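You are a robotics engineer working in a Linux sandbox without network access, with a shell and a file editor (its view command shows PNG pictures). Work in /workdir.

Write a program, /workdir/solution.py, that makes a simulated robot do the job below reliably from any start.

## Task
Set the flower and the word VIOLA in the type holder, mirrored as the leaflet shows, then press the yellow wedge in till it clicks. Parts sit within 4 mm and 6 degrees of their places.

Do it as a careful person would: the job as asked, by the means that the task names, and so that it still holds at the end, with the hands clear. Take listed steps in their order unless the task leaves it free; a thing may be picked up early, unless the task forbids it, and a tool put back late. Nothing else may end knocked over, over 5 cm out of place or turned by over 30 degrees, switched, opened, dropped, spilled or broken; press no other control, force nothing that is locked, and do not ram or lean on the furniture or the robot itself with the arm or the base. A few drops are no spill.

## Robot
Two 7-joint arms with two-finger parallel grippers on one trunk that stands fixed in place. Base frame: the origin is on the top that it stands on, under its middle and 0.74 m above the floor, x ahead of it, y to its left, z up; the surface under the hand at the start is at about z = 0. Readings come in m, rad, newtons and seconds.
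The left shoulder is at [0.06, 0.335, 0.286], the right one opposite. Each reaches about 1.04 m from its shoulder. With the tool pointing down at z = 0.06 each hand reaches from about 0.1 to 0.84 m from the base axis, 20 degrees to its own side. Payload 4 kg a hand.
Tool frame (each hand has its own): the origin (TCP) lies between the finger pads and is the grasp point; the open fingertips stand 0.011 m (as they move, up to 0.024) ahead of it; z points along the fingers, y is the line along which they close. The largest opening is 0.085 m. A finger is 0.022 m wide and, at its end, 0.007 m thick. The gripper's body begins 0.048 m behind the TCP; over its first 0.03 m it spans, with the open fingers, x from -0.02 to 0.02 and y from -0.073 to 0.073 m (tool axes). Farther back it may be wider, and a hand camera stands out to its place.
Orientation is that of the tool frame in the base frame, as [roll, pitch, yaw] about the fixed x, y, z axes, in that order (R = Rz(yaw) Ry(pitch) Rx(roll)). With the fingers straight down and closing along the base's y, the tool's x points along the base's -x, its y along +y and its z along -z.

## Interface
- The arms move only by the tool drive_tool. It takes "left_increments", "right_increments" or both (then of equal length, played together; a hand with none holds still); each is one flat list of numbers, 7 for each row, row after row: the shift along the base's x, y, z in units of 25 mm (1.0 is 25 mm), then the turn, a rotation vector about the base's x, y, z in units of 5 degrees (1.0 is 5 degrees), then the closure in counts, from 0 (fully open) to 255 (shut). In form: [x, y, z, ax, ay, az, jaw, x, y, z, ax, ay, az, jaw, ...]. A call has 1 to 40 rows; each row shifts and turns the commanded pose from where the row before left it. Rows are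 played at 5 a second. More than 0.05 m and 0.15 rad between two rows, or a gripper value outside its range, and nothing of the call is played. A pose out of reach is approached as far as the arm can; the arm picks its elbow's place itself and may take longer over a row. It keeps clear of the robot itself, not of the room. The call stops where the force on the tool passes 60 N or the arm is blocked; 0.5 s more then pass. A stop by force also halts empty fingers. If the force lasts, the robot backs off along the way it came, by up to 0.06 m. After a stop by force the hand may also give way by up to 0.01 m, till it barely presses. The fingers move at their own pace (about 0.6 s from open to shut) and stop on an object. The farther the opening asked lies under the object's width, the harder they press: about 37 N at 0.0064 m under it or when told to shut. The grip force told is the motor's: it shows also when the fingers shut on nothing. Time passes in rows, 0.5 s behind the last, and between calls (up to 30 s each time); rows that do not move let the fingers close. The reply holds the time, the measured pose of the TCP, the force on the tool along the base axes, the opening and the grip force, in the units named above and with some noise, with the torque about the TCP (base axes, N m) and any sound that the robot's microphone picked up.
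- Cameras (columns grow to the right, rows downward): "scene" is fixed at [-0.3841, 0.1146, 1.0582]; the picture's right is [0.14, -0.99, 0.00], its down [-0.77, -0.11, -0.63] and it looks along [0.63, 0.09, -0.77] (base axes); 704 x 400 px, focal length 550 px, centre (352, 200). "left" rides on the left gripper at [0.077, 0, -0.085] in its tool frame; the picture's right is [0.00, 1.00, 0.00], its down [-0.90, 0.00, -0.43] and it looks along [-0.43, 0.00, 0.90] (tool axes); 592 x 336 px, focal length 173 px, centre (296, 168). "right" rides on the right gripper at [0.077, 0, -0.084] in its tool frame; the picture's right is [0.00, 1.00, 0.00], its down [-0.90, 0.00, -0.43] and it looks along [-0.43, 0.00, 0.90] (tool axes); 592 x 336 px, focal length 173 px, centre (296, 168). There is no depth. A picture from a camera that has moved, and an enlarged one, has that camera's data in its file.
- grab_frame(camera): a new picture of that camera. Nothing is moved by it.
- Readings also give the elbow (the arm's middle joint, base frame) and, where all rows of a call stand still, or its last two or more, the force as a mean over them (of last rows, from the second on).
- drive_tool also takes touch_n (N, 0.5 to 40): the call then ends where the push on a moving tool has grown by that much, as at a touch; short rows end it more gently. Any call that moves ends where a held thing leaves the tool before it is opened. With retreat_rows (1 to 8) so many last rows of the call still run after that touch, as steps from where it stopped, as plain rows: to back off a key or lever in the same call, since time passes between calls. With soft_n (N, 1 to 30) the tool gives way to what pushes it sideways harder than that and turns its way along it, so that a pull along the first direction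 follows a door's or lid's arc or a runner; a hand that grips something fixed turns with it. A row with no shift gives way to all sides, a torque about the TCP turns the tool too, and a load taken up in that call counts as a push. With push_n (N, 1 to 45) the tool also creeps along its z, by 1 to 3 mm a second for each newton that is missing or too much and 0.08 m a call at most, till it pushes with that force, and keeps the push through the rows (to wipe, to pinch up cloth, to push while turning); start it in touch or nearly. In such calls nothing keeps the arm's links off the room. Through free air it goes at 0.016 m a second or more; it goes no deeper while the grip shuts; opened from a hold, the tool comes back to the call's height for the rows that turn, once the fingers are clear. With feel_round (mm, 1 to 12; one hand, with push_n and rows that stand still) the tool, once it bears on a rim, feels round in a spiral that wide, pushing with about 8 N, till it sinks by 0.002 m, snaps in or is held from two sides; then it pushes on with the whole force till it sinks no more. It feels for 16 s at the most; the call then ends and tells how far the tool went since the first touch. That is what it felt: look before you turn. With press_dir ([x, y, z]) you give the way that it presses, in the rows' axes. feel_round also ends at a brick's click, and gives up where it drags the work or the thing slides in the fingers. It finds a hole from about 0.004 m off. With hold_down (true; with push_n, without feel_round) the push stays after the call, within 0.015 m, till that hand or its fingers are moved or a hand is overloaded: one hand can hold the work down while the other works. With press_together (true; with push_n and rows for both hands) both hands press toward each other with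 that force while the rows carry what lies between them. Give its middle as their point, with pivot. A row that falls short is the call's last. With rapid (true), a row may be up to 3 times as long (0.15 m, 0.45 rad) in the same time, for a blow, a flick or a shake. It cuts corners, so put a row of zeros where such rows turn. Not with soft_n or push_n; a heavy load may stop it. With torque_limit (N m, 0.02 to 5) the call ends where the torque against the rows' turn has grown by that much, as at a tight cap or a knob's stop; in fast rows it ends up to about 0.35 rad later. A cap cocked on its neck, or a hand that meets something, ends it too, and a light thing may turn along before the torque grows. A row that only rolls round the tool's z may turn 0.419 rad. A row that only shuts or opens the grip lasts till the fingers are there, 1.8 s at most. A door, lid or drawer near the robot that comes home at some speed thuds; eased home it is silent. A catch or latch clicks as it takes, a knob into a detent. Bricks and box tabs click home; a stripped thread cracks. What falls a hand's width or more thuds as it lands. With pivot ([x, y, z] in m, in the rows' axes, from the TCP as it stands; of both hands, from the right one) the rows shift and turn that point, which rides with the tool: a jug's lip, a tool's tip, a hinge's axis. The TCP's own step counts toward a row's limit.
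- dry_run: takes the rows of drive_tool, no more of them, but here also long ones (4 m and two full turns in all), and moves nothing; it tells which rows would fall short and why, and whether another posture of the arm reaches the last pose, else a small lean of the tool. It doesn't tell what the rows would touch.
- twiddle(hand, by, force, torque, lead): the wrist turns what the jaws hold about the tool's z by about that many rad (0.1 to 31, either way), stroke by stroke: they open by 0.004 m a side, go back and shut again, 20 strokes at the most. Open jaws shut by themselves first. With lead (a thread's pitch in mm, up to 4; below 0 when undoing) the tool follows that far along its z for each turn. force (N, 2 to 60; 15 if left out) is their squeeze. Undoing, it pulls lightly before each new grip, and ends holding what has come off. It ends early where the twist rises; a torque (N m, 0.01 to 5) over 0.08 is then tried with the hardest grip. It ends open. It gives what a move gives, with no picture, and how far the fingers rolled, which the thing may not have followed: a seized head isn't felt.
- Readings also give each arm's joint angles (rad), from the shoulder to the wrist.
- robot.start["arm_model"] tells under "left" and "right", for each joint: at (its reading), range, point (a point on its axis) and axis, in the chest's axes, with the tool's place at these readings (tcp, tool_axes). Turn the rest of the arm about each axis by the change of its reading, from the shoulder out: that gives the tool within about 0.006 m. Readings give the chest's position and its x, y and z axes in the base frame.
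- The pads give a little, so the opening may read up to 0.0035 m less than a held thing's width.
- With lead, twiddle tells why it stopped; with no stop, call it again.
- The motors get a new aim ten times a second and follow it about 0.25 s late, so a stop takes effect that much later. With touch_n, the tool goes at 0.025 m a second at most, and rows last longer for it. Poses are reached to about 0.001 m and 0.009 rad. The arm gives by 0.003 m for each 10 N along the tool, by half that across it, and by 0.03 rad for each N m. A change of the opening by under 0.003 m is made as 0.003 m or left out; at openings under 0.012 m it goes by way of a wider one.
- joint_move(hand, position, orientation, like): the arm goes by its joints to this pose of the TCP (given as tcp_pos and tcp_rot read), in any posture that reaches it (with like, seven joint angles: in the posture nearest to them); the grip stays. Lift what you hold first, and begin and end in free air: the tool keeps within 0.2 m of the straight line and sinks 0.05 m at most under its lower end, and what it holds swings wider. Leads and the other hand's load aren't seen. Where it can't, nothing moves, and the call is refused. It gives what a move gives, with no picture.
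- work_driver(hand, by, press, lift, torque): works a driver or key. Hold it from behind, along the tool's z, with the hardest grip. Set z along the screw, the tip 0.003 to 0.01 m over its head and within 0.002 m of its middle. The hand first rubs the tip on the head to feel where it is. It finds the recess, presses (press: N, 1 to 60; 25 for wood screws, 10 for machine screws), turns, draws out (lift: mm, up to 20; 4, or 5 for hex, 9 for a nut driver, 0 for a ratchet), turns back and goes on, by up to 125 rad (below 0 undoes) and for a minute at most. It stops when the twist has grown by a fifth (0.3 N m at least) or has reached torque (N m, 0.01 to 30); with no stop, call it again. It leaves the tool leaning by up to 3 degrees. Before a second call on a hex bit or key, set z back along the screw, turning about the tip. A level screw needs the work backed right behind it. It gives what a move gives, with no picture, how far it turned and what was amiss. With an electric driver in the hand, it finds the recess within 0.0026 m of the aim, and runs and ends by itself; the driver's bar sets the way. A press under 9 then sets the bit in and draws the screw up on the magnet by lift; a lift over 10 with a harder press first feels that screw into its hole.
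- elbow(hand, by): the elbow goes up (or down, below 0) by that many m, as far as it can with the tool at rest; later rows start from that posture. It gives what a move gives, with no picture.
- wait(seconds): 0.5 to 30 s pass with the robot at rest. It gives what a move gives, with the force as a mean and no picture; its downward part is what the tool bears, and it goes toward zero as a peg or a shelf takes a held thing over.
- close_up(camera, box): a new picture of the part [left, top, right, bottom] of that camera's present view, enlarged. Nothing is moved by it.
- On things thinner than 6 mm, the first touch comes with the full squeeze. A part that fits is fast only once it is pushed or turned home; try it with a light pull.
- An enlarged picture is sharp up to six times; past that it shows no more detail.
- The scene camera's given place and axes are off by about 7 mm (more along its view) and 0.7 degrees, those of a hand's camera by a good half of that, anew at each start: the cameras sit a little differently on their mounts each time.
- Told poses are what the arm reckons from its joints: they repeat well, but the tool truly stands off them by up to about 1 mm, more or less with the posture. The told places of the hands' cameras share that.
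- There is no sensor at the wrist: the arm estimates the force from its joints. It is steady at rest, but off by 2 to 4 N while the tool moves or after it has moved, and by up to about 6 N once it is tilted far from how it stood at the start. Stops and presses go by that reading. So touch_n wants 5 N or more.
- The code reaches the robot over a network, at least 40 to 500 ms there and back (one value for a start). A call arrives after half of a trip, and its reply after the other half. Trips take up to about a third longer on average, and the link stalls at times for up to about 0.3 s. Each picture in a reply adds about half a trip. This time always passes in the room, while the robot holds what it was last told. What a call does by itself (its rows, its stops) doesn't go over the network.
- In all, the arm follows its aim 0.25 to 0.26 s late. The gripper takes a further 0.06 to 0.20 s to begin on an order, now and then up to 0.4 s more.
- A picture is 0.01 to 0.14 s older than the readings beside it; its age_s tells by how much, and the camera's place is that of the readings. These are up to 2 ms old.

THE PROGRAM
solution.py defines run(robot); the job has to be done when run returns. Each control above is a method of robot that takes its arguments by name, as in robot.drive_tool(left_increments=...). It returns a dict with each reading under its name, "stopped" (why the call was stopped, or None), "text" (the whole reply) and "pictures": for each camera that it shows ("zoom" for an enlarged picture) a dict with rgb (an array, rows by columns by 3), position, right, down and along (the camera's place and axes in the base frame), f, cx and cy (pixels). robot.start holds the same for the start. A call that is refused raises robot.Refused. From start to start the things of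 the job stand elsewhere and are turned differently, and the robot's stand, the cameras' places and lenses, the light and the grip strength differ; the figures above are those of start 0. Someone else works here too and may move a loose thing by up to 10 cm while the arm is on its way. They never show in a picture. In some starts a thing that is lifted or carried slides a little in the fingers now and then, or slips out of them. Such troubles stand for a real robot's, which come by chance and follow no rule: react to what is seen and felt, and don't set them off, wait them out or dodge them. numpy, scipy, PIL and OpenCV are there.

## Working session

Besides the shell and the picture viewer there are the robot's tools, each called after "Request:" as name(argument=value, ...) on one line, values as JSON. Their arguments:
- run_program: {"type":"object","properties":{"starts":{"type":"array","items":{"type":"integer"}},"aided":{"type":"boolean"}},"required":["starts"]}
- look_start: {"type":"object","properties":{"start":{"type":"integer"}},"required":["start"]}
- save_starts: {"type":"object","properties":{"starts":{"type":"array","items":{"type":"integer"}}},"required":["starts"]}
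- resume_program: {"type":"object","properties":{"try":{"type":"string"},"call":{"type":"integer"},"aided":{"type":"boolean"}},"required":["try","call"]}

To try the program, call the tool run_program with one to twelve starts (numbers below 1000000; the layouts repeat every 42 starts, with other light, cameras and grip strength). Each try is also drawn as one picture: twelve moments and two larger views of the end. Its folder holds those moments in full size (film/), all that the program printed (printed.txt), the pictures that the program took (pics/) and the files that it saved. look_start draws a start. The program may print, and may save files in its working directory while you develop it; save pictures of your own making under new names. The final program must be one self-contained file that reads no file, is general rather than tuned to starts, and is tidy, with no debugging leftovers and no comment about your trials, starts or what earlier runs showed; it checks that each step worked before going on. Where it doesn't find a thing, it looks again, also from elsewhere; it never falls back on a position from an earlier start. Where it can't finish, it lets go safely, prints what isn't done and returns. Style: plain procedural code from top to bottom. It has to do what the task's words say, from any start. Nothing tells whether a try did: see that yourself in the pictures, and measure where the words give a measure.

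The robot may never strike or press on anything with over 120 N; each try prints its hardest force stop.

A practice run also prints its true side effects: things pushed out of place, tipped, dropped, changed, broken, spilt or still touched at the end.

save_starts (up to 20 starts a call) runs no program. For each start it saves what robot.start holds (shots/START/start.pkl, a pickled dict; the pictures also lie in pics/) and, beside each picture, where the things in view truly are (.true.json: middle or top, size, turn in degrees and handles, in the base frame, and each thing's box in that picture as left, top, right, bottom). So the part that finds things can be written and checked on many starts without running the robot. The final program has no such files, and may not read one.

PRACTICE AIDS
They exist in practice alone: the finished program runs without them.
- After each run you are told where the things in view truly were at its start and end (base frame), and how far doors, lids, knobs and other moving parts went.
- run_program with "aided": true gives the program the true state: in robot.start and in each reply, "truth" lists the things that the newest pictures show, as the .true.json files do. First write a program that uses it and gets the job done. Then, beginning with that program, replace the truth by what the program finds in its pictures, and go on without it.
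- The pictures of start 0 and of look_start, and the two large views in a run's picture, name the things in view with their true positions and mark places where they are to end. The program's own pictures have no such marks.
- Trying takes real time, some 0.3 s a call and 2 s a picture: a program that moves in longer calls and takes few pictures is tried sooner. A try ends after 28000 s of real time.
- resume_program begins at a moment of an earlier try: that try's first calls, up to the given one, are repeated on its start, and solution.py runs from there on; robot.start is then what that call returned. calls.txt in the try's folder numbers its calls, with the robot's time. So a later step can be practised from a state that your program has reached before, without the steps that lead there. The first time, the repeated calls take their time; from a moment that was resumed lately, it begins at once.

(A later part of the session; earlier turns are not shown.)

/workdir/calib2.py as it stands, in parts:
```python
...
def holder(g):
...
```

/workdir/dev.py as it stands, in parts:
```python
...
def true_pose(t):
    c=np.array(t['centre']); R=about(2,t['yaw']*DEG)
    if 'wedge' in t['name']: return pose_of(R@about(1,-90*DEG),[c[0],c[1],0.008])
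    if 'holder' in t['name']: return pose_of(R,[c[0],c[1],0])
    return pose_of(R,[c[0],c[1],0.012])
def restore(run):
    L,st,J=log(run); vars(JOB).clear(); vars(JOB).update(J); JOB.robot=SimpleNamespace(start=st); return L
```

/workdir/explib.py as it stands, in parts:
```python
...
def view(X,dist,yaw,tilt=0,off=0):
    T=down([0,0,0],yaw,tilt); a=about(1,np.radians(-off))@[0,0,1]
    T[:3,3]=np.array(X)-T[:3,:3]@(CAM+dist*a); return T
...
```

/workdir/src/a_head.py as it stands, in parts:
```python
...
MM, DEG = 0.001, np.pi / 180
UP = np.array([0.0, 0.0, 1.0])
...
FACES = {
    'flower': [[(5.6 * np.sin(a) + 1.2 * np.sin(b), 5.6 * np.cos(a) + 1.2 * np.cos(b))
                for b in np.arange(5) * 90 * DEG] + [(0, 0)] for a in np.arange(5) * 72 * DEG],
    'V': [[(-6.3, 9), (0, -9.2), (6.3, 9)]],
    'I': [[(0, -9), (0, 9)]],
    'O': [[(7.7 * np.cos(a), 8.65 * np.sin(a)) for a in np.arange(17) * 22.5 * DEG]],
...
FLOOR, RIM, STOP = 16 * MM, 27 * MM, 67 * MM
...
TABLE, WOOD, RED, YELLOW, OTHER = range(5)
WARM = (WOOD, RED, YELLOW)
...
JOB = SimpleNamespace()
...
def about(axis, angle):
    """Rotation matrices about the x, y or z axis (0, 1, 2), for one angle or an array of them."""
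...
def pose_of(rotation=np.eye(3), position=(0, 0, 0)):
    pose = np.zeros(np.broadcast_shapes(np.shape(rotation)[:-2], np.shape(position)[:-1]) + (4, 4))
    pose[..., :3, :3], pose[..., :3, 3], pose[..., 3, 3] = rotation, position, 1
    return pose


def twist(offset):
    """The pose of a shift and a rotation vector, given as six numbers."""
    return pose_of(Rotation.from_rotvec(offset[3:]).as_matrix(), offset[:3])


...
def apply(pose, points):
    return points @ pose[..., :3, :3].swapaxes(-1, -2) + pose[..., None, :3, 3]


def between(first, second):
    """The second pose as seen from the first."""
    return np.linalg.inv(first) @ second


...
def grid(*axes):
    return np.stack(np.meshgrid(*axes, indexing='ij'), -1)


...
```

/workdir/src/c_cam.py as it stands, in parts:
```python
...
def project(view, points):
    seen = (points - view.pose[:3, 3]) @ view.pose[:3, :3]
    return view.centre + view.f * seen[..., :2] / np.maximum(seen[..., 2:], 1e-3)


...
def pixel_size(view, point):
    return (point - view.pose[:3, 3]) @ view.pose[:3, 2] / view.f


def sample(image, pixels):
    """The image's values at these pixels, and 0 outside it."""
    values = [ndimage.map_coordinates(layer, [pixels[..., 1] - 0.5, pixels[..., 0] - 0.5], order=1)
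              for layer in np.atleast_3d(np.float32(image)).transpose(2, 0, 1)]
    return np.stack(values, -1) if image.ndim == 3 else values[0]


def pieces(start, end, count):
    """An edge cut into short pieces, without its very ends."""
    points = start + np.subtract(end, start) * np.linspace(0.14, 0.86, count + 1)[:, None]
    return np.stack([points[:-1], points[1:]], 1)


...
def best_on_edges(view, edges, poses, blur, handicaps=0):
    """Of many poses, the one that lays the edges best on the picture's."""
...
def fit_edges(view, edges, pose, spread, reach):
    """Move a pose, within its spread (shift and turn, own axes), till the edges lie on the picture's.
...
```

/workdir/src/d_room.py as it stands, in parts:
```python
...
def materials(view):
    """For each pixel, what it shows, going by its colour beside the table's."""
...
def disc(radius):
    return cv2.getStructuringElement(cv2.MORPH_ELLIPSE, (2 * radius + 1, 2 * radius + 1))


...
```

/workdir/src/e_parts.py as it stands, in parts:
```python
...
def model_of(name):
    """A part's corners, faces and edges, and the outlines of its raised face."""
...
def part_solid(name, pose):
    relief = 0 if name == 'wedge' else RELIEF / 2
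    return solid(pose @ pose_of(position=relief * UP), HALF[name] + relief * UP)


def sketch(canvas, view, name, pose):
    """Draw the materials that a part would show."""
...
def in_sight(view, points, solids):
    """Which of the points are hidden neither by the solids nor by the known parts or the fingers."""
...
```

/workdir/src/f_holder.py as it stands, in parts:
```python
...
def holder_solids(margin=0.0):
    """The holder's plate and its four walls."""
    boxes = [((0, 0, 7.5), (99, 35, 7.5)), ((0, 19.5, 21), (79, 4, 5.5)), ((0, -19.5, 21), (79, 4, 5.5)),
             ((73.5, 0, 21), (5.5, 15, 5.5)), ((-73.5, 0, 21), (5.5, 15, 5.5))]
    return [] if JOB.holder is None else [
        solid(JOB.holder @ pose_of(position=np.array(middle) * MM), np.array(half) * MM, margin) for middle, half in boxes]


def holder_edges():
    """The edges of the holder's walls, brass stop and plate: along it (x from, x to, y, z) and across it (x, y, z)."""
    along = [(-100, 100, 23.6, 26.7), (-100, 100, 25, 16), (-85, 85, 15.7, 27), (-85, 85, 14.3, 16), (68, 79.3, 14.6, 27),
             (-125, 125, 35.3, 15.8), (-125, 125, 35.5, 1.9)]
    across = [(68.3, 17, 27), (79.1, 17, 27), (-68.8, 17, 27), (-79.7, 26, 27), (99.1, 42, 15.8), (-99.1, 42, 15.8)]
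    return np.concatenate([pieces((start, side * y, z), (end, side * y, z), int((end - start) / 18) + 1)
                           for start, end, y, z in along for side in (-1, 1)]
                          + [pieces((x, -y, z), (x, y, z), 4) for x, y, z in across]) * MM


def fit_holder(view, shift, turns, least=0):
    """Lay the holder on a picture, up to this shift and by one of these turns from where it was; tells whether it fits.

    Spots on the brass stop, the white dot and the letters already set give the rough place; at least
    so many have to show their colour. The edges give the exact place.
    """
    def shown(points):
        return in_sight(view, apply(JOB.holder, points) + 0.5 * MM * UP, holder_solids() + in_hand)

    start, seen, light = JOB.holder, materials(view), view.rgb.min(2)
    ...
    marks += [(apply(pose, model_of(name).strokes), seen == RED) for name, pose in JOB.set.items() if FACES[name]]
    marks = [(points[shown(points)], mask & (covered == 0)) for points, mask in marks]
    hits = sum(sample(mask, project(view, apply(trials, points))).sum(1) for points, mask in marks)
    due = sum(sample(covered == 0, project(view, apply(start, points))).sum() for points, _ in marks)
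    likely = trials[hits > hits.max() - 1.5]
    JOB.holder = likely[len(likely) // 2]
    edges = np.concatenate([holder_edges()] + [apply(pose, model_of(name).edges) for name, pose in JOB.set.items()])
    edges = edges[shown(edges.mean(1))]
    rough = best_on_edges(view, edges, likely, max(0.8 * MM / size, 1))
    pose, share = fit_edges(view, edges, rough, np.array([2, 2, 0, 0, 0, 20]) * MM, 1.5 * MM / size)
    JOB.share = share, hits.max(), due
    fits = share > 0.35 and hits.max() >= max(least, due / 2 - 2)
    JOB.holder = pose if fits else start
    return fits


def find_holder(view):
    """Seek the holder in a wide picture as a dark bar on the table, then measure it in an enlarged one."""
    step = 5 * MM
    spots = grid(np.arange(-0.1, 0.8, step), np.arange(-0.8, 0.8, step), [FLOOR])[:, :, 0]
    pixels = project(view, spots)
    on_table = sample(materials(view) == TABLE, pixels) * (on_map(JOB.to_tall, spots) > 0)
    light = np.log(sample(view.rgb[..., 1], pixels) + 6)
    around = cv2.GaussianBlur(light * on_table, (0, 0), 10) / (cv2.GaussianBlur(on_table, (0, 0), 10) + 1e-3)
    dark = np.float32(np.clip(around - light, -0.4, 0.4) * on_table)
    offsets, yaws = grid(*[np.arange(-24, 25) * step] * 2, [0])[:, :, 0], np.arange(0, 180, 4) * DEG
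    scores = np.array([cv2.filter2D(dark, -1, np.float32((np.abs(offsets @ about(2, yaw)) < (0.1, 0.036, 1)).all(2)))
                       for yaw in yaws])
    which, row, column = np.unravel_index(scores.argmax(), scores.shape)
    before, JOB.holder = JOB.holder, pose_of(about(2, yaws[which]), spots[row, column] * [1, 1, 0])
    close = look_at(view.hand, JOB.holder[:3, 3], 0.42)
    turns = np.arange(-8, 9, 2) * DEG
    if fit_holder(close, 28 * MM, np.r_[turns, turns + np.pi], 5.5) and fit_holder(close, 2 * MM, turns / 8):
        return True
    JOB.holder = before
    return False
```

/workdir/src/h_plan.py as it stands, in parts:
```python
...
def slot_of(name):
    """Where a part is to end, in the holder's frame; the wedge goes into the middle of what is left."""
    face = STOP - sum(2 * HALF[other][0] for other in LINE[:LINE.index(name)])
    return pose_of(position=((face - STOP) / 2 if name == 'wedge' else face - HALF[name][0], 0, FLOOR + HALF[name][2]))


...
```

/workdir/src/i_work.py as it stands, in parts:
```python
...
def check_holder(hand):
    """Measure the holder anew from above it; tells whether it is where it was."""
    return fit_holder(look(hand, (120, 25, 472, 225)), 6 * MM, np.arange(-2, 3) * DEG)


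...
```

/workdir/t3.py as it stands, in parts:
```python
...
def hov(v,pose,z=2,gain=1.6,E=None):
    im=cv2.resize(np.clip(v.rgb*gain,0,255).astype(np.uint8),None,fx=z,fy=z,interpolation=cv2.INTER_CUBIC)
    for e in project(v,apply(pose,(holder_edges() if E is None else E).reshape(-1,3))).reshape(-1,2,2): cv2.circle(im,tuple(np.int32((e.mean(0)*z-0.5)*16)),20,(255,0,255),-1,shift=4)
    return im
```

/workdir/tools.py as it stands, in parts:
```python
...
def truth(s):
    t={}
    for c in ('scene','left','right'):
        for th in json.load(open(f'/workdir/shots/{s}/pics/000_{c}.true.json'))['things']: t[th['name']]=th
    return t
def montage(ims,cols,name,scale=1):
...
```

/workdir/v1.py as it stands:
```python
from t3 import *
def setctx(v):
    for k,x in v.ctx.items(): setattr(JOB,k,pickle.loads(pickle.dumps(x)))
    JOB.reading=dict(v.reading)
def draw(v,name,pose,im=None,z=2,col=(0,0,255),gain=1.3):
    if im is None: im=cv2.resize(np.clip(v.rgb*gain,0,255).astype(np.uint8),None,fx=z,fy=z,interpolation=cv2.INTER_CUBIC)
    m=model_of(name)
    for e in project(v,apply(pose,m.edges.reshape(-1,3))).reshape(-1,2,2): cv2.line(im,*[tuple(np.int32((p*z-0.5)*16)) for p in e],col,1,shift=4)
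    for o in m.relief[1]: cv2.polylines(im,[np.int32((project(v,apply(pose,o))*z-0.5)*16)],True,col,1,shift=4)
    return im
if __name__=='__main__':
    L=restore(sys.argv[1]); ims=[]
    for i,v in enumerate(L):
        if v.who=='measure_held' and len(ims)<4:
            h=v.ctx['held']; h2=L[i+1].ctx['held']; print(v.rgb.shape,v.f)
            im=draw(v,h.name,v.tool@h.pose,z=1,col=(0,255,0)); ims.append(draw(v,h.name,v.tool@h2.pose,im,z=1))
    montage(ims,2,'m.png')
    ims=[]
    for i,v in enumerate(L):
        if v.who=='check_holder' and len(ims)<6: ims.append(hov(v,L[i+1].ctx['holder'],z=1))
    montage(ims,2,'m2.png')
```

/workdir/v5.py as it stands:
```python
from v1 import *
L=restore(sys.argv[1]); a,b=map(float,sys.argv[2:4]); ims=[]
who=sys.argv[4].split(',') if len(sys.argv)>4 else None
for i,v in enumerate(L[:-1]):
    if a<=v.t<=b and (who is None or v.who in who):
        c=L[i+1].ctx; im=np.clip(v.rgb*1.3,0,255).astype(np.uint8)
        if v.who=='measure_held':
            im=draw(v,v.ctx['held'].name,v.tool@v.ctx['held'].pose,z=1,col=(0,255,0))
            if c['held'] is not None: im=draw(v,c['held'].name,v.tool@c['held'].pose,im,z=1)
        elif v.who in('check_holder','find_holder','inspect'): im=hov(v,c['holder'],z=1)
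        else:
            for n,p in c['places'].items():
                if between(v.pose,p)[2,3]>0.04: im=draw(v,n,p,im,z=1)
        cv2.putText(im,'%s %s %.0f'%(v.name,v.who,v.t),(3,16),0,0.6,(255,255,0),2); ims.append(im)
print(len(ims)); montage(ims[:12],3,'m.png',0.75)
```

View /workdir/m.png

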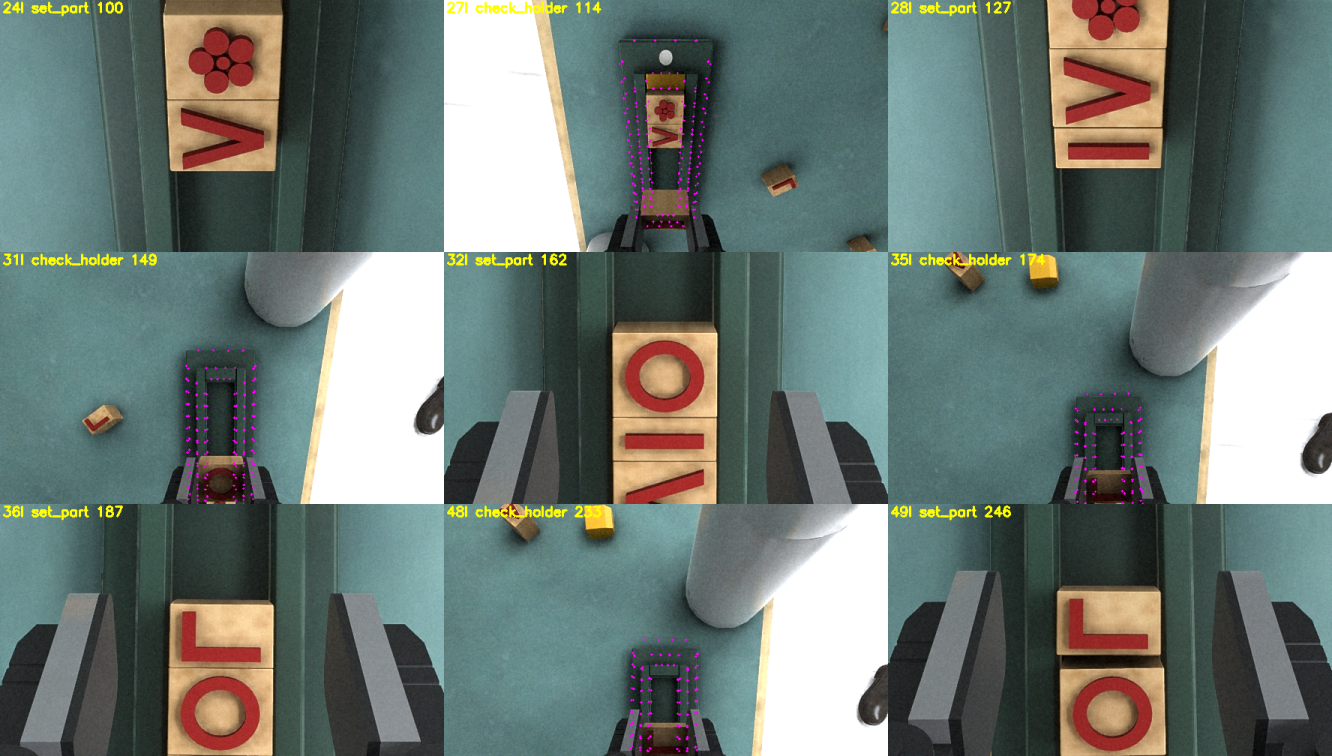

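```bash
cd /workdir && grep -E 'identify|recognise|plan|take' runs/017_start7/out.txt | awk '$1+0<40 || $1+0>340' | sed -e 's/np\.//g; s/float32//g; s/float64//g; s/'"'"'//g' | cut -c1-190; OMP_NUM_THREADS=1 python v5.py 017_start7 345 405 scan,look_again,search,lookouts
```

```text
  25.5 recognise (V, 8, 0, 2235, 0.81, 0.91) 
  25.5 identify [442.0, 80.0] False True [(V, (441.5 79.5 11.8|0.0 -0.0 -114.5), 0.81, TE(3.5 -0.5|0.5) z13.0)]
  25.5 recognise (O, 8, 0, 2409, 0.8, 0.89) 
  25.5 identify [352.0, 127.0] False True [(O, (352.4 126.6 11.8|-0.0 -0.0 4.7), 0.8, TE(3.4 0.6|-1.3) z13.0)]
  25.5 recognise (wedge, 4, 0, 1083, 0.89, 0.82) 
  25.5 identify [132.0, 179.0] True True [(wedge, (129.4 178.5 7.8|147.0 -90.0 0.0), 0.89, TE(3.4 1.5|-0.0) z8.0)]
  25.5 recognise (T, 8, 0, 1803, 0.87, 0.96) 
  25.5 identify [441.0, 398.0] False True [(T, (440.5 397.7 11.8|-0.0 0.0 -130.1), 0.87, )]
  25.5 recognise (flower, 8, 0, 2265, 0.84, 0.92) 
  25.5 identify [301.0, 248.0] False True [(flower, (301.1 248.3 11.8|-0.0 0.0 69.0), 0.84, TE(3.1 0.3|0.0) z13.0)]
  25.5 recognise (A, 8, 0, 2361, 0.81, 0.97) 
  25.5 identify [202.0, 123.0] False True [(A, (201.5 123.2 11.8|-0.0 0.0 10.7), 0.81, TE(3.5 1.2|-0.3) z13.0)]
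  25.5 recognise (L, 8, 0, 1536, 0.76, 0.92) 
  25.5 identify [306.0, 321.0] False True [(L, (306.0 320.9 11.8|-0.0 -0.0 87.8), 0.76, TE(3.0 -0.1|1.8) z13.0)]
  25.5 recognise (I, 8, 0, 1117, 0.8, 0.64) 
  25.5 identify [416.0, 220.0] False True [(I, (416.0 220.7 11.8|-0.0 -0.0 15.2), 0.8, TE(3.0 0.7|0.2) z13.0)]
  25.5 recognise (F, 8, 0, 1767, 0.77, 1.0) 
  25.5 identify [144.0, 101.0] False True [(F, (143.9 101.7 11.8|0.0 -0.0 -141.1), 0.77, )]
  25.5 recognise (wedge, 4, 0, -162, 0.12, 0.41) 
  25.5 recognise (wedge, 4, 0.016, -126, 0.15, 0.39) 
  25.5 identify [257.0, 394.0] True False []
  25.5 plan (flower, left, sets, 28, 20, 20, (301.1 248.3 11.8|-0.0 0.0 69.0), (262.1 465.1 28.0|-0.0 0.0 51.3), 2.6) 
 354.9 recognise (wedge, 4, 0.016, 562, 0.36, 0.61) 
 354.9 recognise (wedge, 4, 0, 587, 0.37, 0.59) 
 354.9 identify [268.0, 481.0] True False []
 360.8 recognise (F, 4, 0.016, 1499, 0.63, 0.53) 
 360.8 recognise (F, 4, 0, 1666, 0.71, 0.42) 
 360.8 recognise (F, 4, 0.027, 1415, 0.67, 0.3) 
 360.8 identify [269.0, 487.0] False True [(F, (261.1 457.4 38.8|0.0 -0.0 -139.3), 0.67, TE(121.1 357.4|1.7) z13.0)]
 367.8 recognise (F, 4, 0, 1838, 0.84, 0.79) 
 367.8 recognise (L, 5, 0, 683, 0.73, 0.8) 
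 367.8 identify [144.0, 102.0] False True [(L, (143.4 101.6 15.0|-180.0 -0.0 37.7), 0.73, TE(-59.6 -293.4|-12.3) z29.0)]
 367.8 plan (L, left, STAGE, 17, -40, 50, (143.4 101.6 15.0|-180.0 -0.0 37.7), (350.0 300.0 13.8|90.0 0.0 180.0), 3.5) 
 378.2 recognise (A, 4, 0, 2243, 0.88, 0.79) 
 378.2 identify [198.0, 119.0] False True [(A, (197.6 121.7 11.8|0.0 -0.0 11.2), 0.88, TE(-0.4 -0.3|0.2) z13.0)]
 378.2 recognise (F, 4, 0, 1762, 0.83, 0.88) 
 378.2 recognise (L, 5, 0, 597, 0.7, 0.68) 
 378.2 identify [141.0, 98.0] False True [(L, (142.2 97.6 13.7|90.0 -0.0 -141.1), 0.7, TE(-60.8 -297.4|-15.2) z29.0)]
 378.2 take (L, False) 
 378.2 plan (L, right, STAGE, 17, 0, 0, (142.2 97.6 13.7|90.0 -0.0 -141.1), (350.0 300.0 13.8|90.0 0.0 180.0), 1.7) 
 392.0 recognise (A, 4, 0, 2673, 0.86, 0.67) 
 392.0 identify [199.0, 124.0] False True [(A, (198.5 123.8 11.8|-0.0 -0.0 10.6), 0.86, TE(0.5 1.8|-0.4) z13.0)]
 392.0 recognise (F, 4, 0, 2005, 0.91, 0.68) 
 392.0 recognise (L, 5, 0, 712, 0.69, 0.56) 
 392.0 identify [140.0, 102.0] False True [(L, (137.9 104.7 13.8|-90.0 0.0 -141.5), 0.69, TE(-65.1 -290.3|-76.7) z29.0)]
 392.0 take (L, False) 
 392.0 plan (L, right, STAGE, 17, -40, 50, (137.9 104.7 13.8|-90.0 0.0 -141.5), (350.0 300.0 11.8|0.0 0.0 -30.0), 3.5) 
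 400.1 recognise (A, 4, 0, 2264, 0.87, 0.71) 
 400.1 identify [201.0, 119.0] False True [(A, (199.5 122.3 11.8|0.0 -0.0 11.0), 0.87, TE(1.5 0.3|0.0) z13.0)]
 400.1 recognise (F, 4, 0, 1772, 0.8, 0.92) 
 400.1 recognise (L, 5, 0, 594, 0.71, 0.68) 
 400.1 identify [143.0, 98.0] False True [(L, (144.1 97.4 15.0|180.0 -0.0 39.7), 0.71, TE(-58.9 -297.6|-10.3) z29.0)]
 400.1 take (L, False) 
 400.1 plan (L, right, STAGE, 17, -40, 50, (144.1 97.4 15.0|180.0 -0.0 39.7), (350.0 300.0 13.8|90.0 0.0 150.0), 3.1) 
 403.5 recognise (A, 4, 0, 2209, 0.87, 0.64) 
 403.5 identify [200.0, 120.0] False True [(A, (199.5 122.3 11.8|0.0 -0.0 11.9), 0.87, TE(1.5 0.3|0.9) z13.0)]
 403.5 recognise (F, 4, 0, 1793, 0.83, 1.0) 
 403.5 recognise (L, 5, 0, 621, 0.69, 0.76) 
 403.5 identify [143.0, 98.0] False True [(L, (144.5 97.2 15.0|180.0 -0.0 40.1), 0.69, TE(-58.5 -297.8|-9.9) z29.0)]
 411.2 take (L, True_) 
 443.4 plan (L, right, STAGE, 17, -40, 50, (400.0 300.0 15.0|180.0 0.0 -30.0), (400.0 300.0 13.8|90.0 0.0 150.0), 3.2) 
 445.5 recognise (F, 4, 0, 1692, 0.83, 0.88) 
 445.5 identify [401.0, 304.0] False True [(F, (402.4 305.9 11.8|-0.0 -0.0 150.3), 0.83, TE(-0.6 -1.1|0.3) z13.0)]
 445.5 take (L, False) 
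 445.5 recognise (wedge, 4, 0, -40, 0.11, 0.42) 
 445.5 recognise (wedge, 4, 0.016, -75, 0.16, 0.5) 
 445.5 identify [244.0, 375.0] True False []
 445.5 recognise (wedge, 4, 0, -10, 0.14, 0.48) 
 445.5 recognise (wedge, 4, 0.016, -70, 0.17, 0.47) 
 445.5 identify [267.0, 404.0] True False []
 459.1 recognise (wedge, 4, 0.016, 567, 0.35, 0.59) 
 459.1 recognise (wedge, 4, 0, 593, 0.38, 0.59) 
 459.1 identify [268.0, 481.0] True False []
 465.0 recognise (F, 4, 0.016, 1538, 0.64, 0.37) 
 465.0 recognise (F, 4, 0, 1600, 0.7, 0.64) 
 465.0 recognise (F, 4, 0.027, 1339, 0.61, 0.41) 
 465.0 identify [269.0, 487.0] False True [(F, (260.3 459.2 38.8|0.0 -0.0 -135.2), 0.61, TE(-142.7 152.2|74.8) z13.0)]
 476.9 recognise (F, 4, 0, 2118, 0.9, 0.88) 
 476.9 identify [406.0, 309.0] False True [(F, (405.4 308.7 11.8|-0.0 -0.0 150.1), 0.9, )]
 476.9 recognise (wedge, 4, 0.016, 603, 0.44, 0.62) 
 476.9 recognise (wedge, 4, 0, 645, 0.46, 0.65) 
 476.9 identify [269.0, 478.0] True False []
 507.8 recognise (wedge, 4, 0.016, 585, 0.09, 0.5) 
 507.8 recognise (wedge, 4, 0, 618, 0.06, 0.58) 
 507.8 recognise (wedge, 4, 0.027, 570, 0.12, 0.33) 
 507.8 identify [266.0, 484.0] True False []
 507.8 recognise (L, 4, 0.027, 1264, 0.83, 1.0) 
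 507.8 recognise (L, 4, 0.016, 1310, 0.8, 0.85) 
 507.8 identify [196.0, 396.0] False True [(L, (203.1 398.2 27.8|0.0 -0.0 50.7), 0.8, TE(0.1 3.2|0.7) z29.0)]
12
```

View /workdir/m.png

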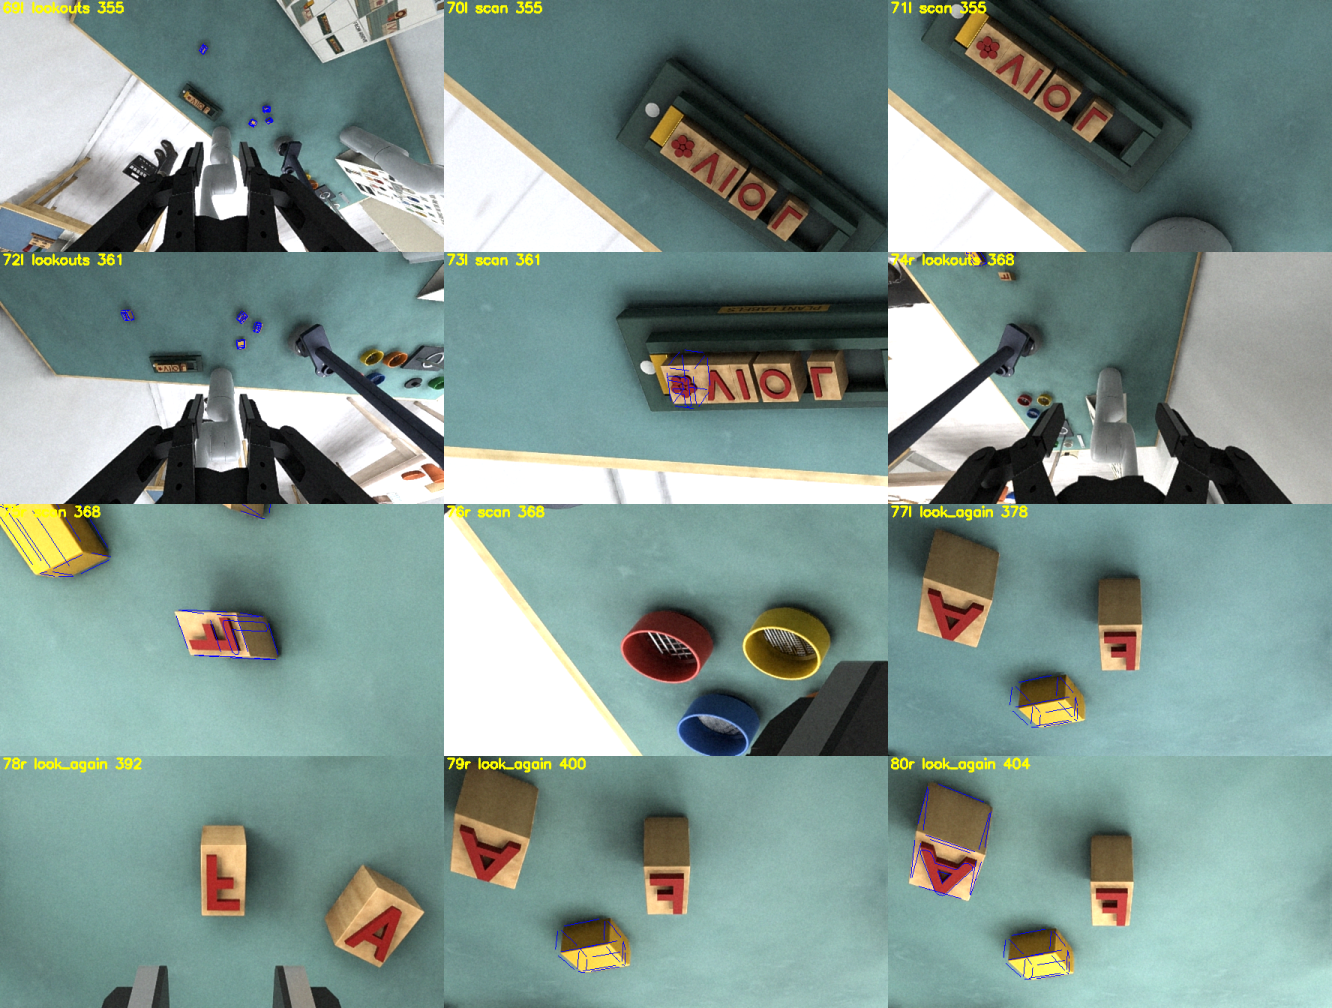

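```bash
cd /workdir && cat t3.py dev.py | head -80; ls runs | head -80
```

```text
from dev import *
PAL=np.array([[0,90,90],[220,170,110],[255,0,0],[255,255,0],[60,60,60]],np.uint8)
def overlay(v,name,pose,half=50,z=3):
    c=project(v,pose[:3,3]).astype(int); im=cv2.resize(np.clip(v.rgb*1.3,0,255).astype(np.uint8),None,fx=z,fy=z,interpolation=cv2.INTER_CUBIC)
    m=model_of(name)
    for e in project(v,apply(pose,m.edges.reshape(-1,3))).reshape(-1,2,2): cv2.line(im,*[tuple(np.int32((p*z-0.5)*16)) for p in e],(0,0,255),1,shift=4)
    for o in m.relief[1]: cv2.polylines(im,[np.int32((project(v,apply(pose,o))*z-0.5)*16)],True,(0,255,255),1,shift=4)
    im=cv2.copyMakeBorder(im,*[half*z]*4,0); return im[c[1]*z:(c[1]+2*half)*z,c[0]*z:(c[0]+2*half)*z]
if __name__=='__main__':
  ims=[]; rng=np.random.default_rng(0); E=[]
  kinds=[(n,np.eye(3)) for n in WIDTHS]+[('wedge',about(1,-90*DEG))]
  for s in S13:
    L=restore(f'013_start{s}'); JOB.tints={}
    V=[v for v in L if v.f<200]; learn_tint(V[1]); learn_tint(V[3]); T=truth(s); out=[]
    for v in L:
        if getattr(v,'what','') in NM:
            tp=true_pose(T[v.what]); t=time.time()
            name,pose,q=recognise(v,tp[:3,3]+np.r_[rng.normal(0,.003,2),0],kinds); t=time.time()-t
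            d=(pose-tp)[:3,3]*1000; a=apart(pose,tp)[1]/DEG
            if name in 'IO': a=min(a,180-a)
            F=JOB.fitted; nxt=[f for f in F[1:] if not(f[1]==name and (name in 'IO' or apart(f[2],pose)[1]<0.3))]
            mg=1-nxt[0][0]/F[0][0] if nxt else 1
            E.append((name,*d[:2],a,q,F[0][3],mg,t))
            if name!=NM[v.what] or a>3 or np.hypot(*d[:2])>6: print(s,v.what,name,d.round(1),round(a,1),round(q,2),[(f[1],round(f[4]*1e6),round(f[3],2)) for f in F])
            if s in (0,4,9,11): ims.append(overlay(v,name,pose,42,2))
  for n in HALF:
    A=np.array([e[1:] for e in E if e[0]==n]); print(n,'dxy rms',np.sqrt((A[:,:2]**2).mean(0)).round(1),'ang max',A[:,2].max().round(1),'q',A[:,3].min().round(2),A[:,3].mean().round(2),'share',A[:,4].min().round(2),'margin',A[:,5].min().round(3),A[:,5].mean().round(3),'t',A[:,6].mean().round(2))
  montage(ims,9,'m.png')
def hov(v,pose,z=2,gain=1.6,E=None):
    im=cv2.resize(np.clip(v.rgb*gain,0,255).astype(np.uint8),None,fx=z,fy=z,interpolation=cv2.INTER_CUBIC)
    for e in project(v,apply(pose,(holder_edges() if E is None else E).reshape(-1,3))).reshape(-1,2,2): cv2.circle(im,tuple(np.int32((e.mean(0)*z-0.5)*16)),20,(255,0,255),-1,shift=4)
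    return im
import glob,pickle,sys,time
from tools import *
def src(*names):
    return ''.join(open('/workdir/src/'+n+'.py').read() for n in names)
ALL=sorted(os.path.basename(f)[:-3] for f in glob.glob('/workdir/src/[a-w]_*.py'))
exec(compile(src(*ALL),'prog','exec'))
S13=(0,1,4,7,9,10,11,12,24,25,28,29)
NM={'flower block':'flower','yellow wedge':'wedge',**{f'letter {c.lower()} block':c for c in 'VIOLATF'}}
def ps(T):
    if T is None: return None
    return '(%.1f %.1f %.1f|%.1f %.1f %.1f)'%(*(T[:3,3]*1000),*Rotation.from_matrix(T[:3,:3]).as_euler('xyz',degrees=True))
def true_pose(t):
    c=np.array(t['centre']); R=about(2,t['yaw']*DEG)
    if 'wedge' in t['name']: return pose_of(R@about(1,-90*DEG),[c[0],c[1],0.008])
    if 'holder' in t['name']: return pose_of(R,[c[0],c[1],0])
    return pose_of(R,[c[0],c[1],0.012])
def restore(run):
    L,st,J=log(run); vars(JOB).clear(); vars(JOB).update(J); JOB.robot=SimpleNamespace(start=st); return L
002_start1
004_start2
005_start2
006_start2
007_start12
007_start17
007_start19
008_start103
008_start145
008_start19
008_start61
009_start19
010_start0
010_start19
011_start31
012_start31
013_start0
013_start1
013_start10
013_start11
013_start12
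013_start24
013_start25
013_start28
013_start29
013_start4
013_start7
013_start9
014_start0
015_start0
015_start7
016_start0
017_start0
017_start12
017_start7
```

```bash
cd /workdir && python - <<'P'
import re
p='src/f_holder.py'; s=open(p).read()
s=s.replace("""    rough = best_on_edges(view, edges, likely, max(0.8 * MM / size, 1))
""","""    handicaps = 6 * np.linalg.norm(likely[:, :3, 3] - start[:3, 3], axis=1) / shift
    rough = best_on_edges(view, edges, likely, max(0.8 * MM / size, 1), handicaps)
""")
s=s.replace("pieces((x, -y, z), (x, y, z), 4)","pieces((x, -y, z), (x, y, z), 6)")
open(p,'w').write(s)
P
cat > v3.py <<'P'
from v1 import *
import dev
E=[]
np.random.seed(0)
for run in sys.argv[1:]:
    L=restore(run); o=[]
    for i,v in enumerate(L):
        if v.who=='check_holder':
          for rep in range(2):
            setctx(v); tp=true_pose(v.truth['type holder']); JOB.holder=tp@twist(np.r_[np.random.uniform(-.003,.003,2),0,0,0,np.random.uniform(-.02,.02)])
            JOB.set={n:slot_of(n) for n in JOB.set}; JOB.places={}
            dev.look=lambda *a:v; t=time.time()
            r=check_holder(v.hand); d=between(tp,JOB.holder); sl=slot_of(JOB.held.name); d2=between(tp@sl,JOB.holder@sl)
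            E.append((d2[0,3]*1000,d2[1,3]*1000,np.degrees(d[1,0])))
            o.append('%s%s%s %.1f,%.1f,%.1f s%.2f'%(JOB.held.name[0],v.hand[0],'' if r else '!',*E[-1],JOB.share[0]))
    print(run,' | '.join(o))
E=np.array(E); print('rms',np.sqrt((E**2).mean(0)),'max',np.abs(E).max(0))
P
OMP_NUM_THREADS=1 python v3.py 017_start0 017_start7 017_start12
```

```text
017_start0 fr -1.0,0.0,0.3 s0.55 | fr -1.0,0.2,0.3 s0.67 | Vr 1.8,0.8,0.2 s0.54 | Vr 1.8,0.8,0.1 s0.53 | Ir 1.3,0.6,-0.2 s0.53 | Ir 1.3,0.6,-0.2 s0.53 | Or -1.1,0.4,0.4 s0.62 | Or -1.1,0.3,0.5 s0.59 | Lr 1.3,1.1,0.2 s0.52 | Lr 1.3,1.1,0.1 s0.50 | Ar 1.1,0.4,-0.1 s0.53 | Ar 1.1,0.4,-0.1 s0.52 | wl -1.3,0.5,-0.0 s0.72 | wl -1.3,0.5,-0.0 s0.73
017_start7 fl -1.8,0.6,0.1 s0.85 | fl -1.8,0.6,0.1 s0.86 | Vl 1.4,0.2,0.3 s0.75 | Vl 1.4,0.2,0.3 s0.74 | Il 1.1,0.4,0.2 s0.71 | Il 1.1,0.5,0.2 s0.71 | Ol -1.6,0.2,0.4 s0.71 | Ol -1.6,0.1,0.0 s0.72 | Ll -1.4,-0.4,-0.2 s0.76 | Ll -4.7,0.3,1.6 s0.56 | Ll -1.9,-0.1,0.5 s0.73 | Ll -6.1,-0.3,-0.7 s0.76 | Ll -2.4,-0.8,-0.3 s0.73 | Ll -2.4,-0.9,-0.7 s0.71
017_start12 fr 1.0,-0.5,-0.5 s0.75 | fr 1.0,-0.5,-0.4 s0.75 | Vr 0.9,-0.3,-0.7 s0.64 | Vr 0.3,-0.4,-0.3 s0.57 | Ir 0.2,-0.1,-0.2 s0.67 | Ir 0.2,-0.1,-0.2 s0.66 | Or 0.4,-0.5,-0.3 s0.69 | Or 0.4,-0.4,-0.2 s0.68 | Lr -2.1,-0.2,-0.2 s0.72 | Lr -2.1,-0.2,-0.1 s0.72 | Ar 0.3,0.0,0.5 s0.68 | Ar 0.3,0.1,0.5 s0.69 | wr 0.1,0.0,1.1 s0.75 | wr 0.1,0.0,1.2 s0.75
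rms [1.75703757 0.48459826 0.47466272] max [6.08926044 1.09089644 1.59887929]
```

```bash
cd /workdir && cat > v9.py <<'P'
from v1 import *
L=restore('017_start7'); ims=[]
for v in L:
    if v.who=='check_holder' and 170<v.t<240:
        tp=true_pose(v.truth['type holder']); print(v.rgb.shape,v.f,pixel_size(v,tp[:3,3]))
        im=hov(v,tp,z=4,gain=2.5); ims.append(im[700:1344,900:1500])
montage(ims,2,'m.png')
P
OMP_NUM_THREADS=1 python v9.py
```

```text
(336, 592, 3) 290.0 0.0008481450451180656
(336, 592, 3) 290.0 0.000849148315944276
```

View /workdir/m.png

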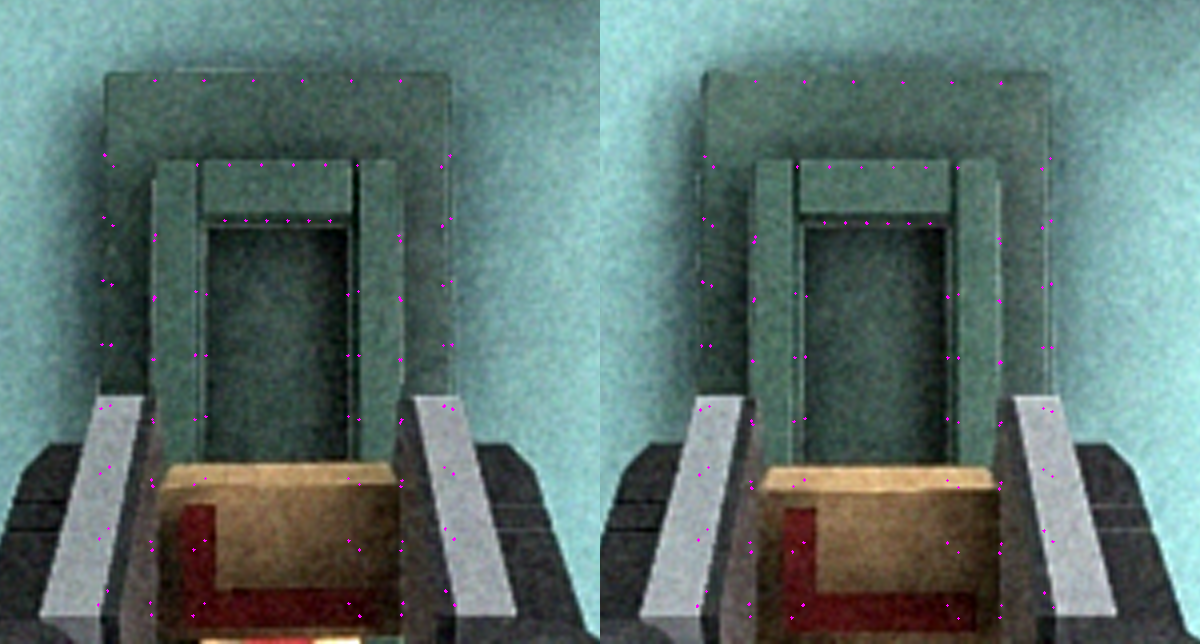

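```bash
cd /workdir && python - <<'P'
p='src/f_holder.py'; s=open(p).read()
a=s.index('def fit_holder'); b=s.index('def find_holder')
s=s[:a]+'''def fit_holder(view, shift, turn, least=0):
    """Lay the holder on a picture, up to this shift and turn from where it was; tells whether it fits.

    Spots on the brass stop, the white dot and the letters already set give the rough place; at least
    so many have to show their colour. The edges give the exact place. The faint ends alone do not
    tell the place along the channel, so that is kept when no spot is in view.
    """
    def shown(points):
        return in_sight(view, apply(JOB.holder, points) + 0.5 * MM * UP, holder_solids() + in_hand)

    start, seen, light = JOB.holder, materials(view), view.rgb.min(2)
    in_hand, covered = [], np.zeros(seen.shape, np.uint8)
    if JOB.held:
        in_hand = [part_solid(JOB.held.name, view.tool @ JOB.held.pose)]
        covered = cv2.dilate(sketch(covered, view, JOB.held.name, view.tool @ JOB.held.pose), disc(3))
    marks = [(grid((70, 77), (-12, 0, 12), [RIM / MM]).reshape(-1, 3) * MM, np.isin(seen, WARM)),
             (grid((87, 91), (-2, 2), [17]).reshape(-1, 3) * MM, light > 1.5 * np.median(light))]
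    marks += [(apply(pose, model_of(name).strokes), seen == RED) for name, pose in JOB.set.items() if FACES[name]]
    marks = [(points[shown(points)], mask & (covered == 0)) for points, mask in marks]
    due = sum(sample(covered == 0, project(view, apply(start, points))).sum() for points, _ in marks)
    along, steps = float(due > 2), np.arange(-shift, shift + 0.1 * MM, 1 * MM)
    trials = start @ pose_of(about(2, np.linspace(-turn, turn, 9))[:, None], grid(np.unique(along * steps), steps, [0]).reshape(-1, 3))
    trials = trials.reshape(-1, 4, 4)
    hits = sum(sample(mask, project(view, apply(trials, points))).sum(1) for points, mask in marks)
    likely = trials[hits > hits.max() - 1.5]
    JOB.holder = likely[len(likely) // 2]
    edges = np.concatenate([holder_edges()] + [apply(pose, model_of(name).edges) for name, pose in JOB.set.items()])
    edges, size = edges[shown(edges.mean(1))], pixel_size(view, start[:3, 3])
    handicaps = 6 * np.linalg.norm(likely[:, :3, 3] - start[:3, 3], axis=1) / shift
    rough = best_on_edges(view, edges, likely, max(0.8 * MM / size, 1), handicaps)
    pose, share = fit_edges(view, edges, rough, np.array([2 * along, 2, 0, 0, 0, 20]) * MM, 1.5 * MM / size)
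    JOB.share = share, hits.max(), due
    fits = share > 0.35 and hits.max() >= max(least, due / 2 - 2)
    JOB.holder = pose if fits else start
    return fits


'''+s[b:]
open(p,'w').write(s)
P
tail -22 src/f_holder.py
```

```text
def find_holder(view):
    """Seek the holder in a wide picture as a dark bar on the table, then measure it in an enlarged one."""
    step = 5 * MM
    spots = grid(np.arange(-0.1, 0.8, step), np.arange(-0.8, 0.8, step), [FLOOR])[:, :, 0]
    pixels = project(view, spots)
    on_table = sample(materials(view) == TABLE, pixels) * (on_map(JOB.to_tall, spots) > 0)
    light = np.log(sample(view.rgb[..., 1], pixels) + 6)
    around = cv2.GaussianBlur(light * on_table, (0, 0), 10) / (cv2.GaussianBlur(on_table, (0, 0), 10) + 1e-3)
    dark = np.float32(np.clip(around - light, -0.4, 0.4) * on_table)
    offsets, yaws = grid(*[np.arange(-24, 25) * step] * 2, [0])[:, :, 0], np.arange(0, 180, 4) * DEG
    scores = np.array([cv2.filter2D(dark, -1, np.float32((np.abs(offsets @ about(2, yaw)) < (0.1, 0.036, 1)).all(2)))
                       for yaw in yaws])
    which, row, column = np.unravel_index(scores.argmax(), scores.shape)
    before, JOB.holder = JOB.holder, pose_of(about(2, yaws[which]), spots[row, column] * [1, 1, 0])
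    close = look_at(view.hand, JOB.holder[:3, 3], 0.42)
    turns = np.arange(-8, 9, 2) * DEG
    if fit_holder(close, 28 * MM, np.r_[turns, turns + np.pi], 5.5) and fit_holder(close, 2 * MM, turns / 8):
        return True
    JOB.holder = before
    return False
```

```bash
cd /workdir && python - <<'P'
p='src/f_holder.py'; s=open(p).read()
s=s.replace("def fit_holder(view, shift, turn, least=0):","def fit_holder(view, shift, turns, least=0):")
s=s.replace("up to this shift and turn from where it was; tells whether it fits.","up to this shift and by one of these turns from where it was; tells whether it fits.")
s=s.replace("""    trials = start @ pose_of(about(2, np.linspace(-turn, turn, 9))[:, None], grid(np.unique(along * steps), steps, [0]).reshape(-1, 3))
    trials = trials.reshape(-1, 4, 4)
""","""    shifts = grid(np.unique(along * steps), steps, [0]).reshape(-1, 3)
    trials = start @ pose_of(about(2, turns)[:, None], shifts).reshape(-1, 4, 4)
""")
s=s.replace("int((end - start) / 18) + 1)","int((end - start) / 12) + 1)")
open(p,'w').write(s)
P
OMP_NUM_THREADS=1 python v3.py 017_start0 017_start7 017_start12 016_start0 015_start7
```

```text
017_start0 fr -1.0,0.0,0.4 s0.57 | fr -1.0,0.1,0.3 s0.66 | Vr 1.2,0.8,0.4 s0.54 | Vr 1.8,0.5,0.2 s0.55 | Ir 1.2,0.6,-0.1 s0.51 | Ir 1.3,0.5,-0.1 s0.50 | Or 1.7,0.6,1.2 s0.43 | Or 1.8,-0.3,-0.7 s0.44 | Lr 1.3,1.0,0.2 s0.52 | Lr 1.3,1.0,0.2 s0.51 | Ar 1.1,0.4,0.1 s0.51 | Ar 1.1,0.3,-0.0 s0.53 | wl -1.3,0.5,-0.1 s0.72 | wl -1.3,0.5,-0.1 s0.71
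017_start7 fl 1.2,0.7,0.1 s0.75 | fl 1.1,0.6,0.1 s0.76 | Vl 1.4,0.1,0.3 s0.76 | Vl 1.4,0.2,0.2 s0.73 | Il 1.1,0.4,0.2 s0.71 | Il 1.0,0.4,0.2 s0.70 | Ol -2.1,0.1,0.2 s0.64 | Ol -2.2,0.1,0.2 s0.66 | Ll 1.9,-0.6,-0.9 s0.64 | Ll -2.4,0.2,1.4 s0.62 | Ll 2.9,-0.7,-0.8 s0.53 | Ll -2.7,-0.4,-0.8 s0.62 | Ll -1.2,-1.1,-0.9 s0.51 | Ll -0.5,-0.8,-0.4 s0.48
017_start12 fr 1.0,-0.5,-0.3 s0.71 | fr 1.0,-0.5,-0.3 s0.72 | Vr 0.7,-0.6,0.3 s0.60 | Vr 0.5,-0.3,-0.8 s0.64 | Ir 0.2,-0.0,-0.2 s0.68 | Ir 0.2,-0.1,-0.2 s0.67 | Or 1.4,-0.5,-0.4 s0.68 | Or 0.5,-0.4,-0.3 s0.70 | Lr -2.1,-0.2,-0.3 s0.75 | Lr -2.1,-0.2,-0.3 s0.76 | Ar 1.9,-0.1,0.3 s0.45 | Ar 0.5,-0.0,0.3 s0.70 | wr 0.1,-0.0,1.5 s0.71 | wr 0.1,-0.0,1.6 s0.68Traceback (most recent call last):
  File "/workdir/v3.py", line 6, in <module>
    L=restore(run); o=[]
  File "/workdir/dev.py", line 18, in restore
    L,st,J=log(run); vars(JOB).clear(); vars(JOB).update(J); JOB.robot=SimpleNamespace(start=st); return L
           ~~~^^^^^
  File "/workdir/tools.py", line 43, in log
    def log(run): return pickle.load(open(f'/workdir/runs/{run}/log.pkl','rb'))
                                     ~~~~^^^^^^^^^^^^^^^^^^^^^^^^^^^^^^^^^^^^^
FileNotFoundError: [Errno 2] No such file or directory: '/workdir/runs/016_start0/log.pkl'
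```

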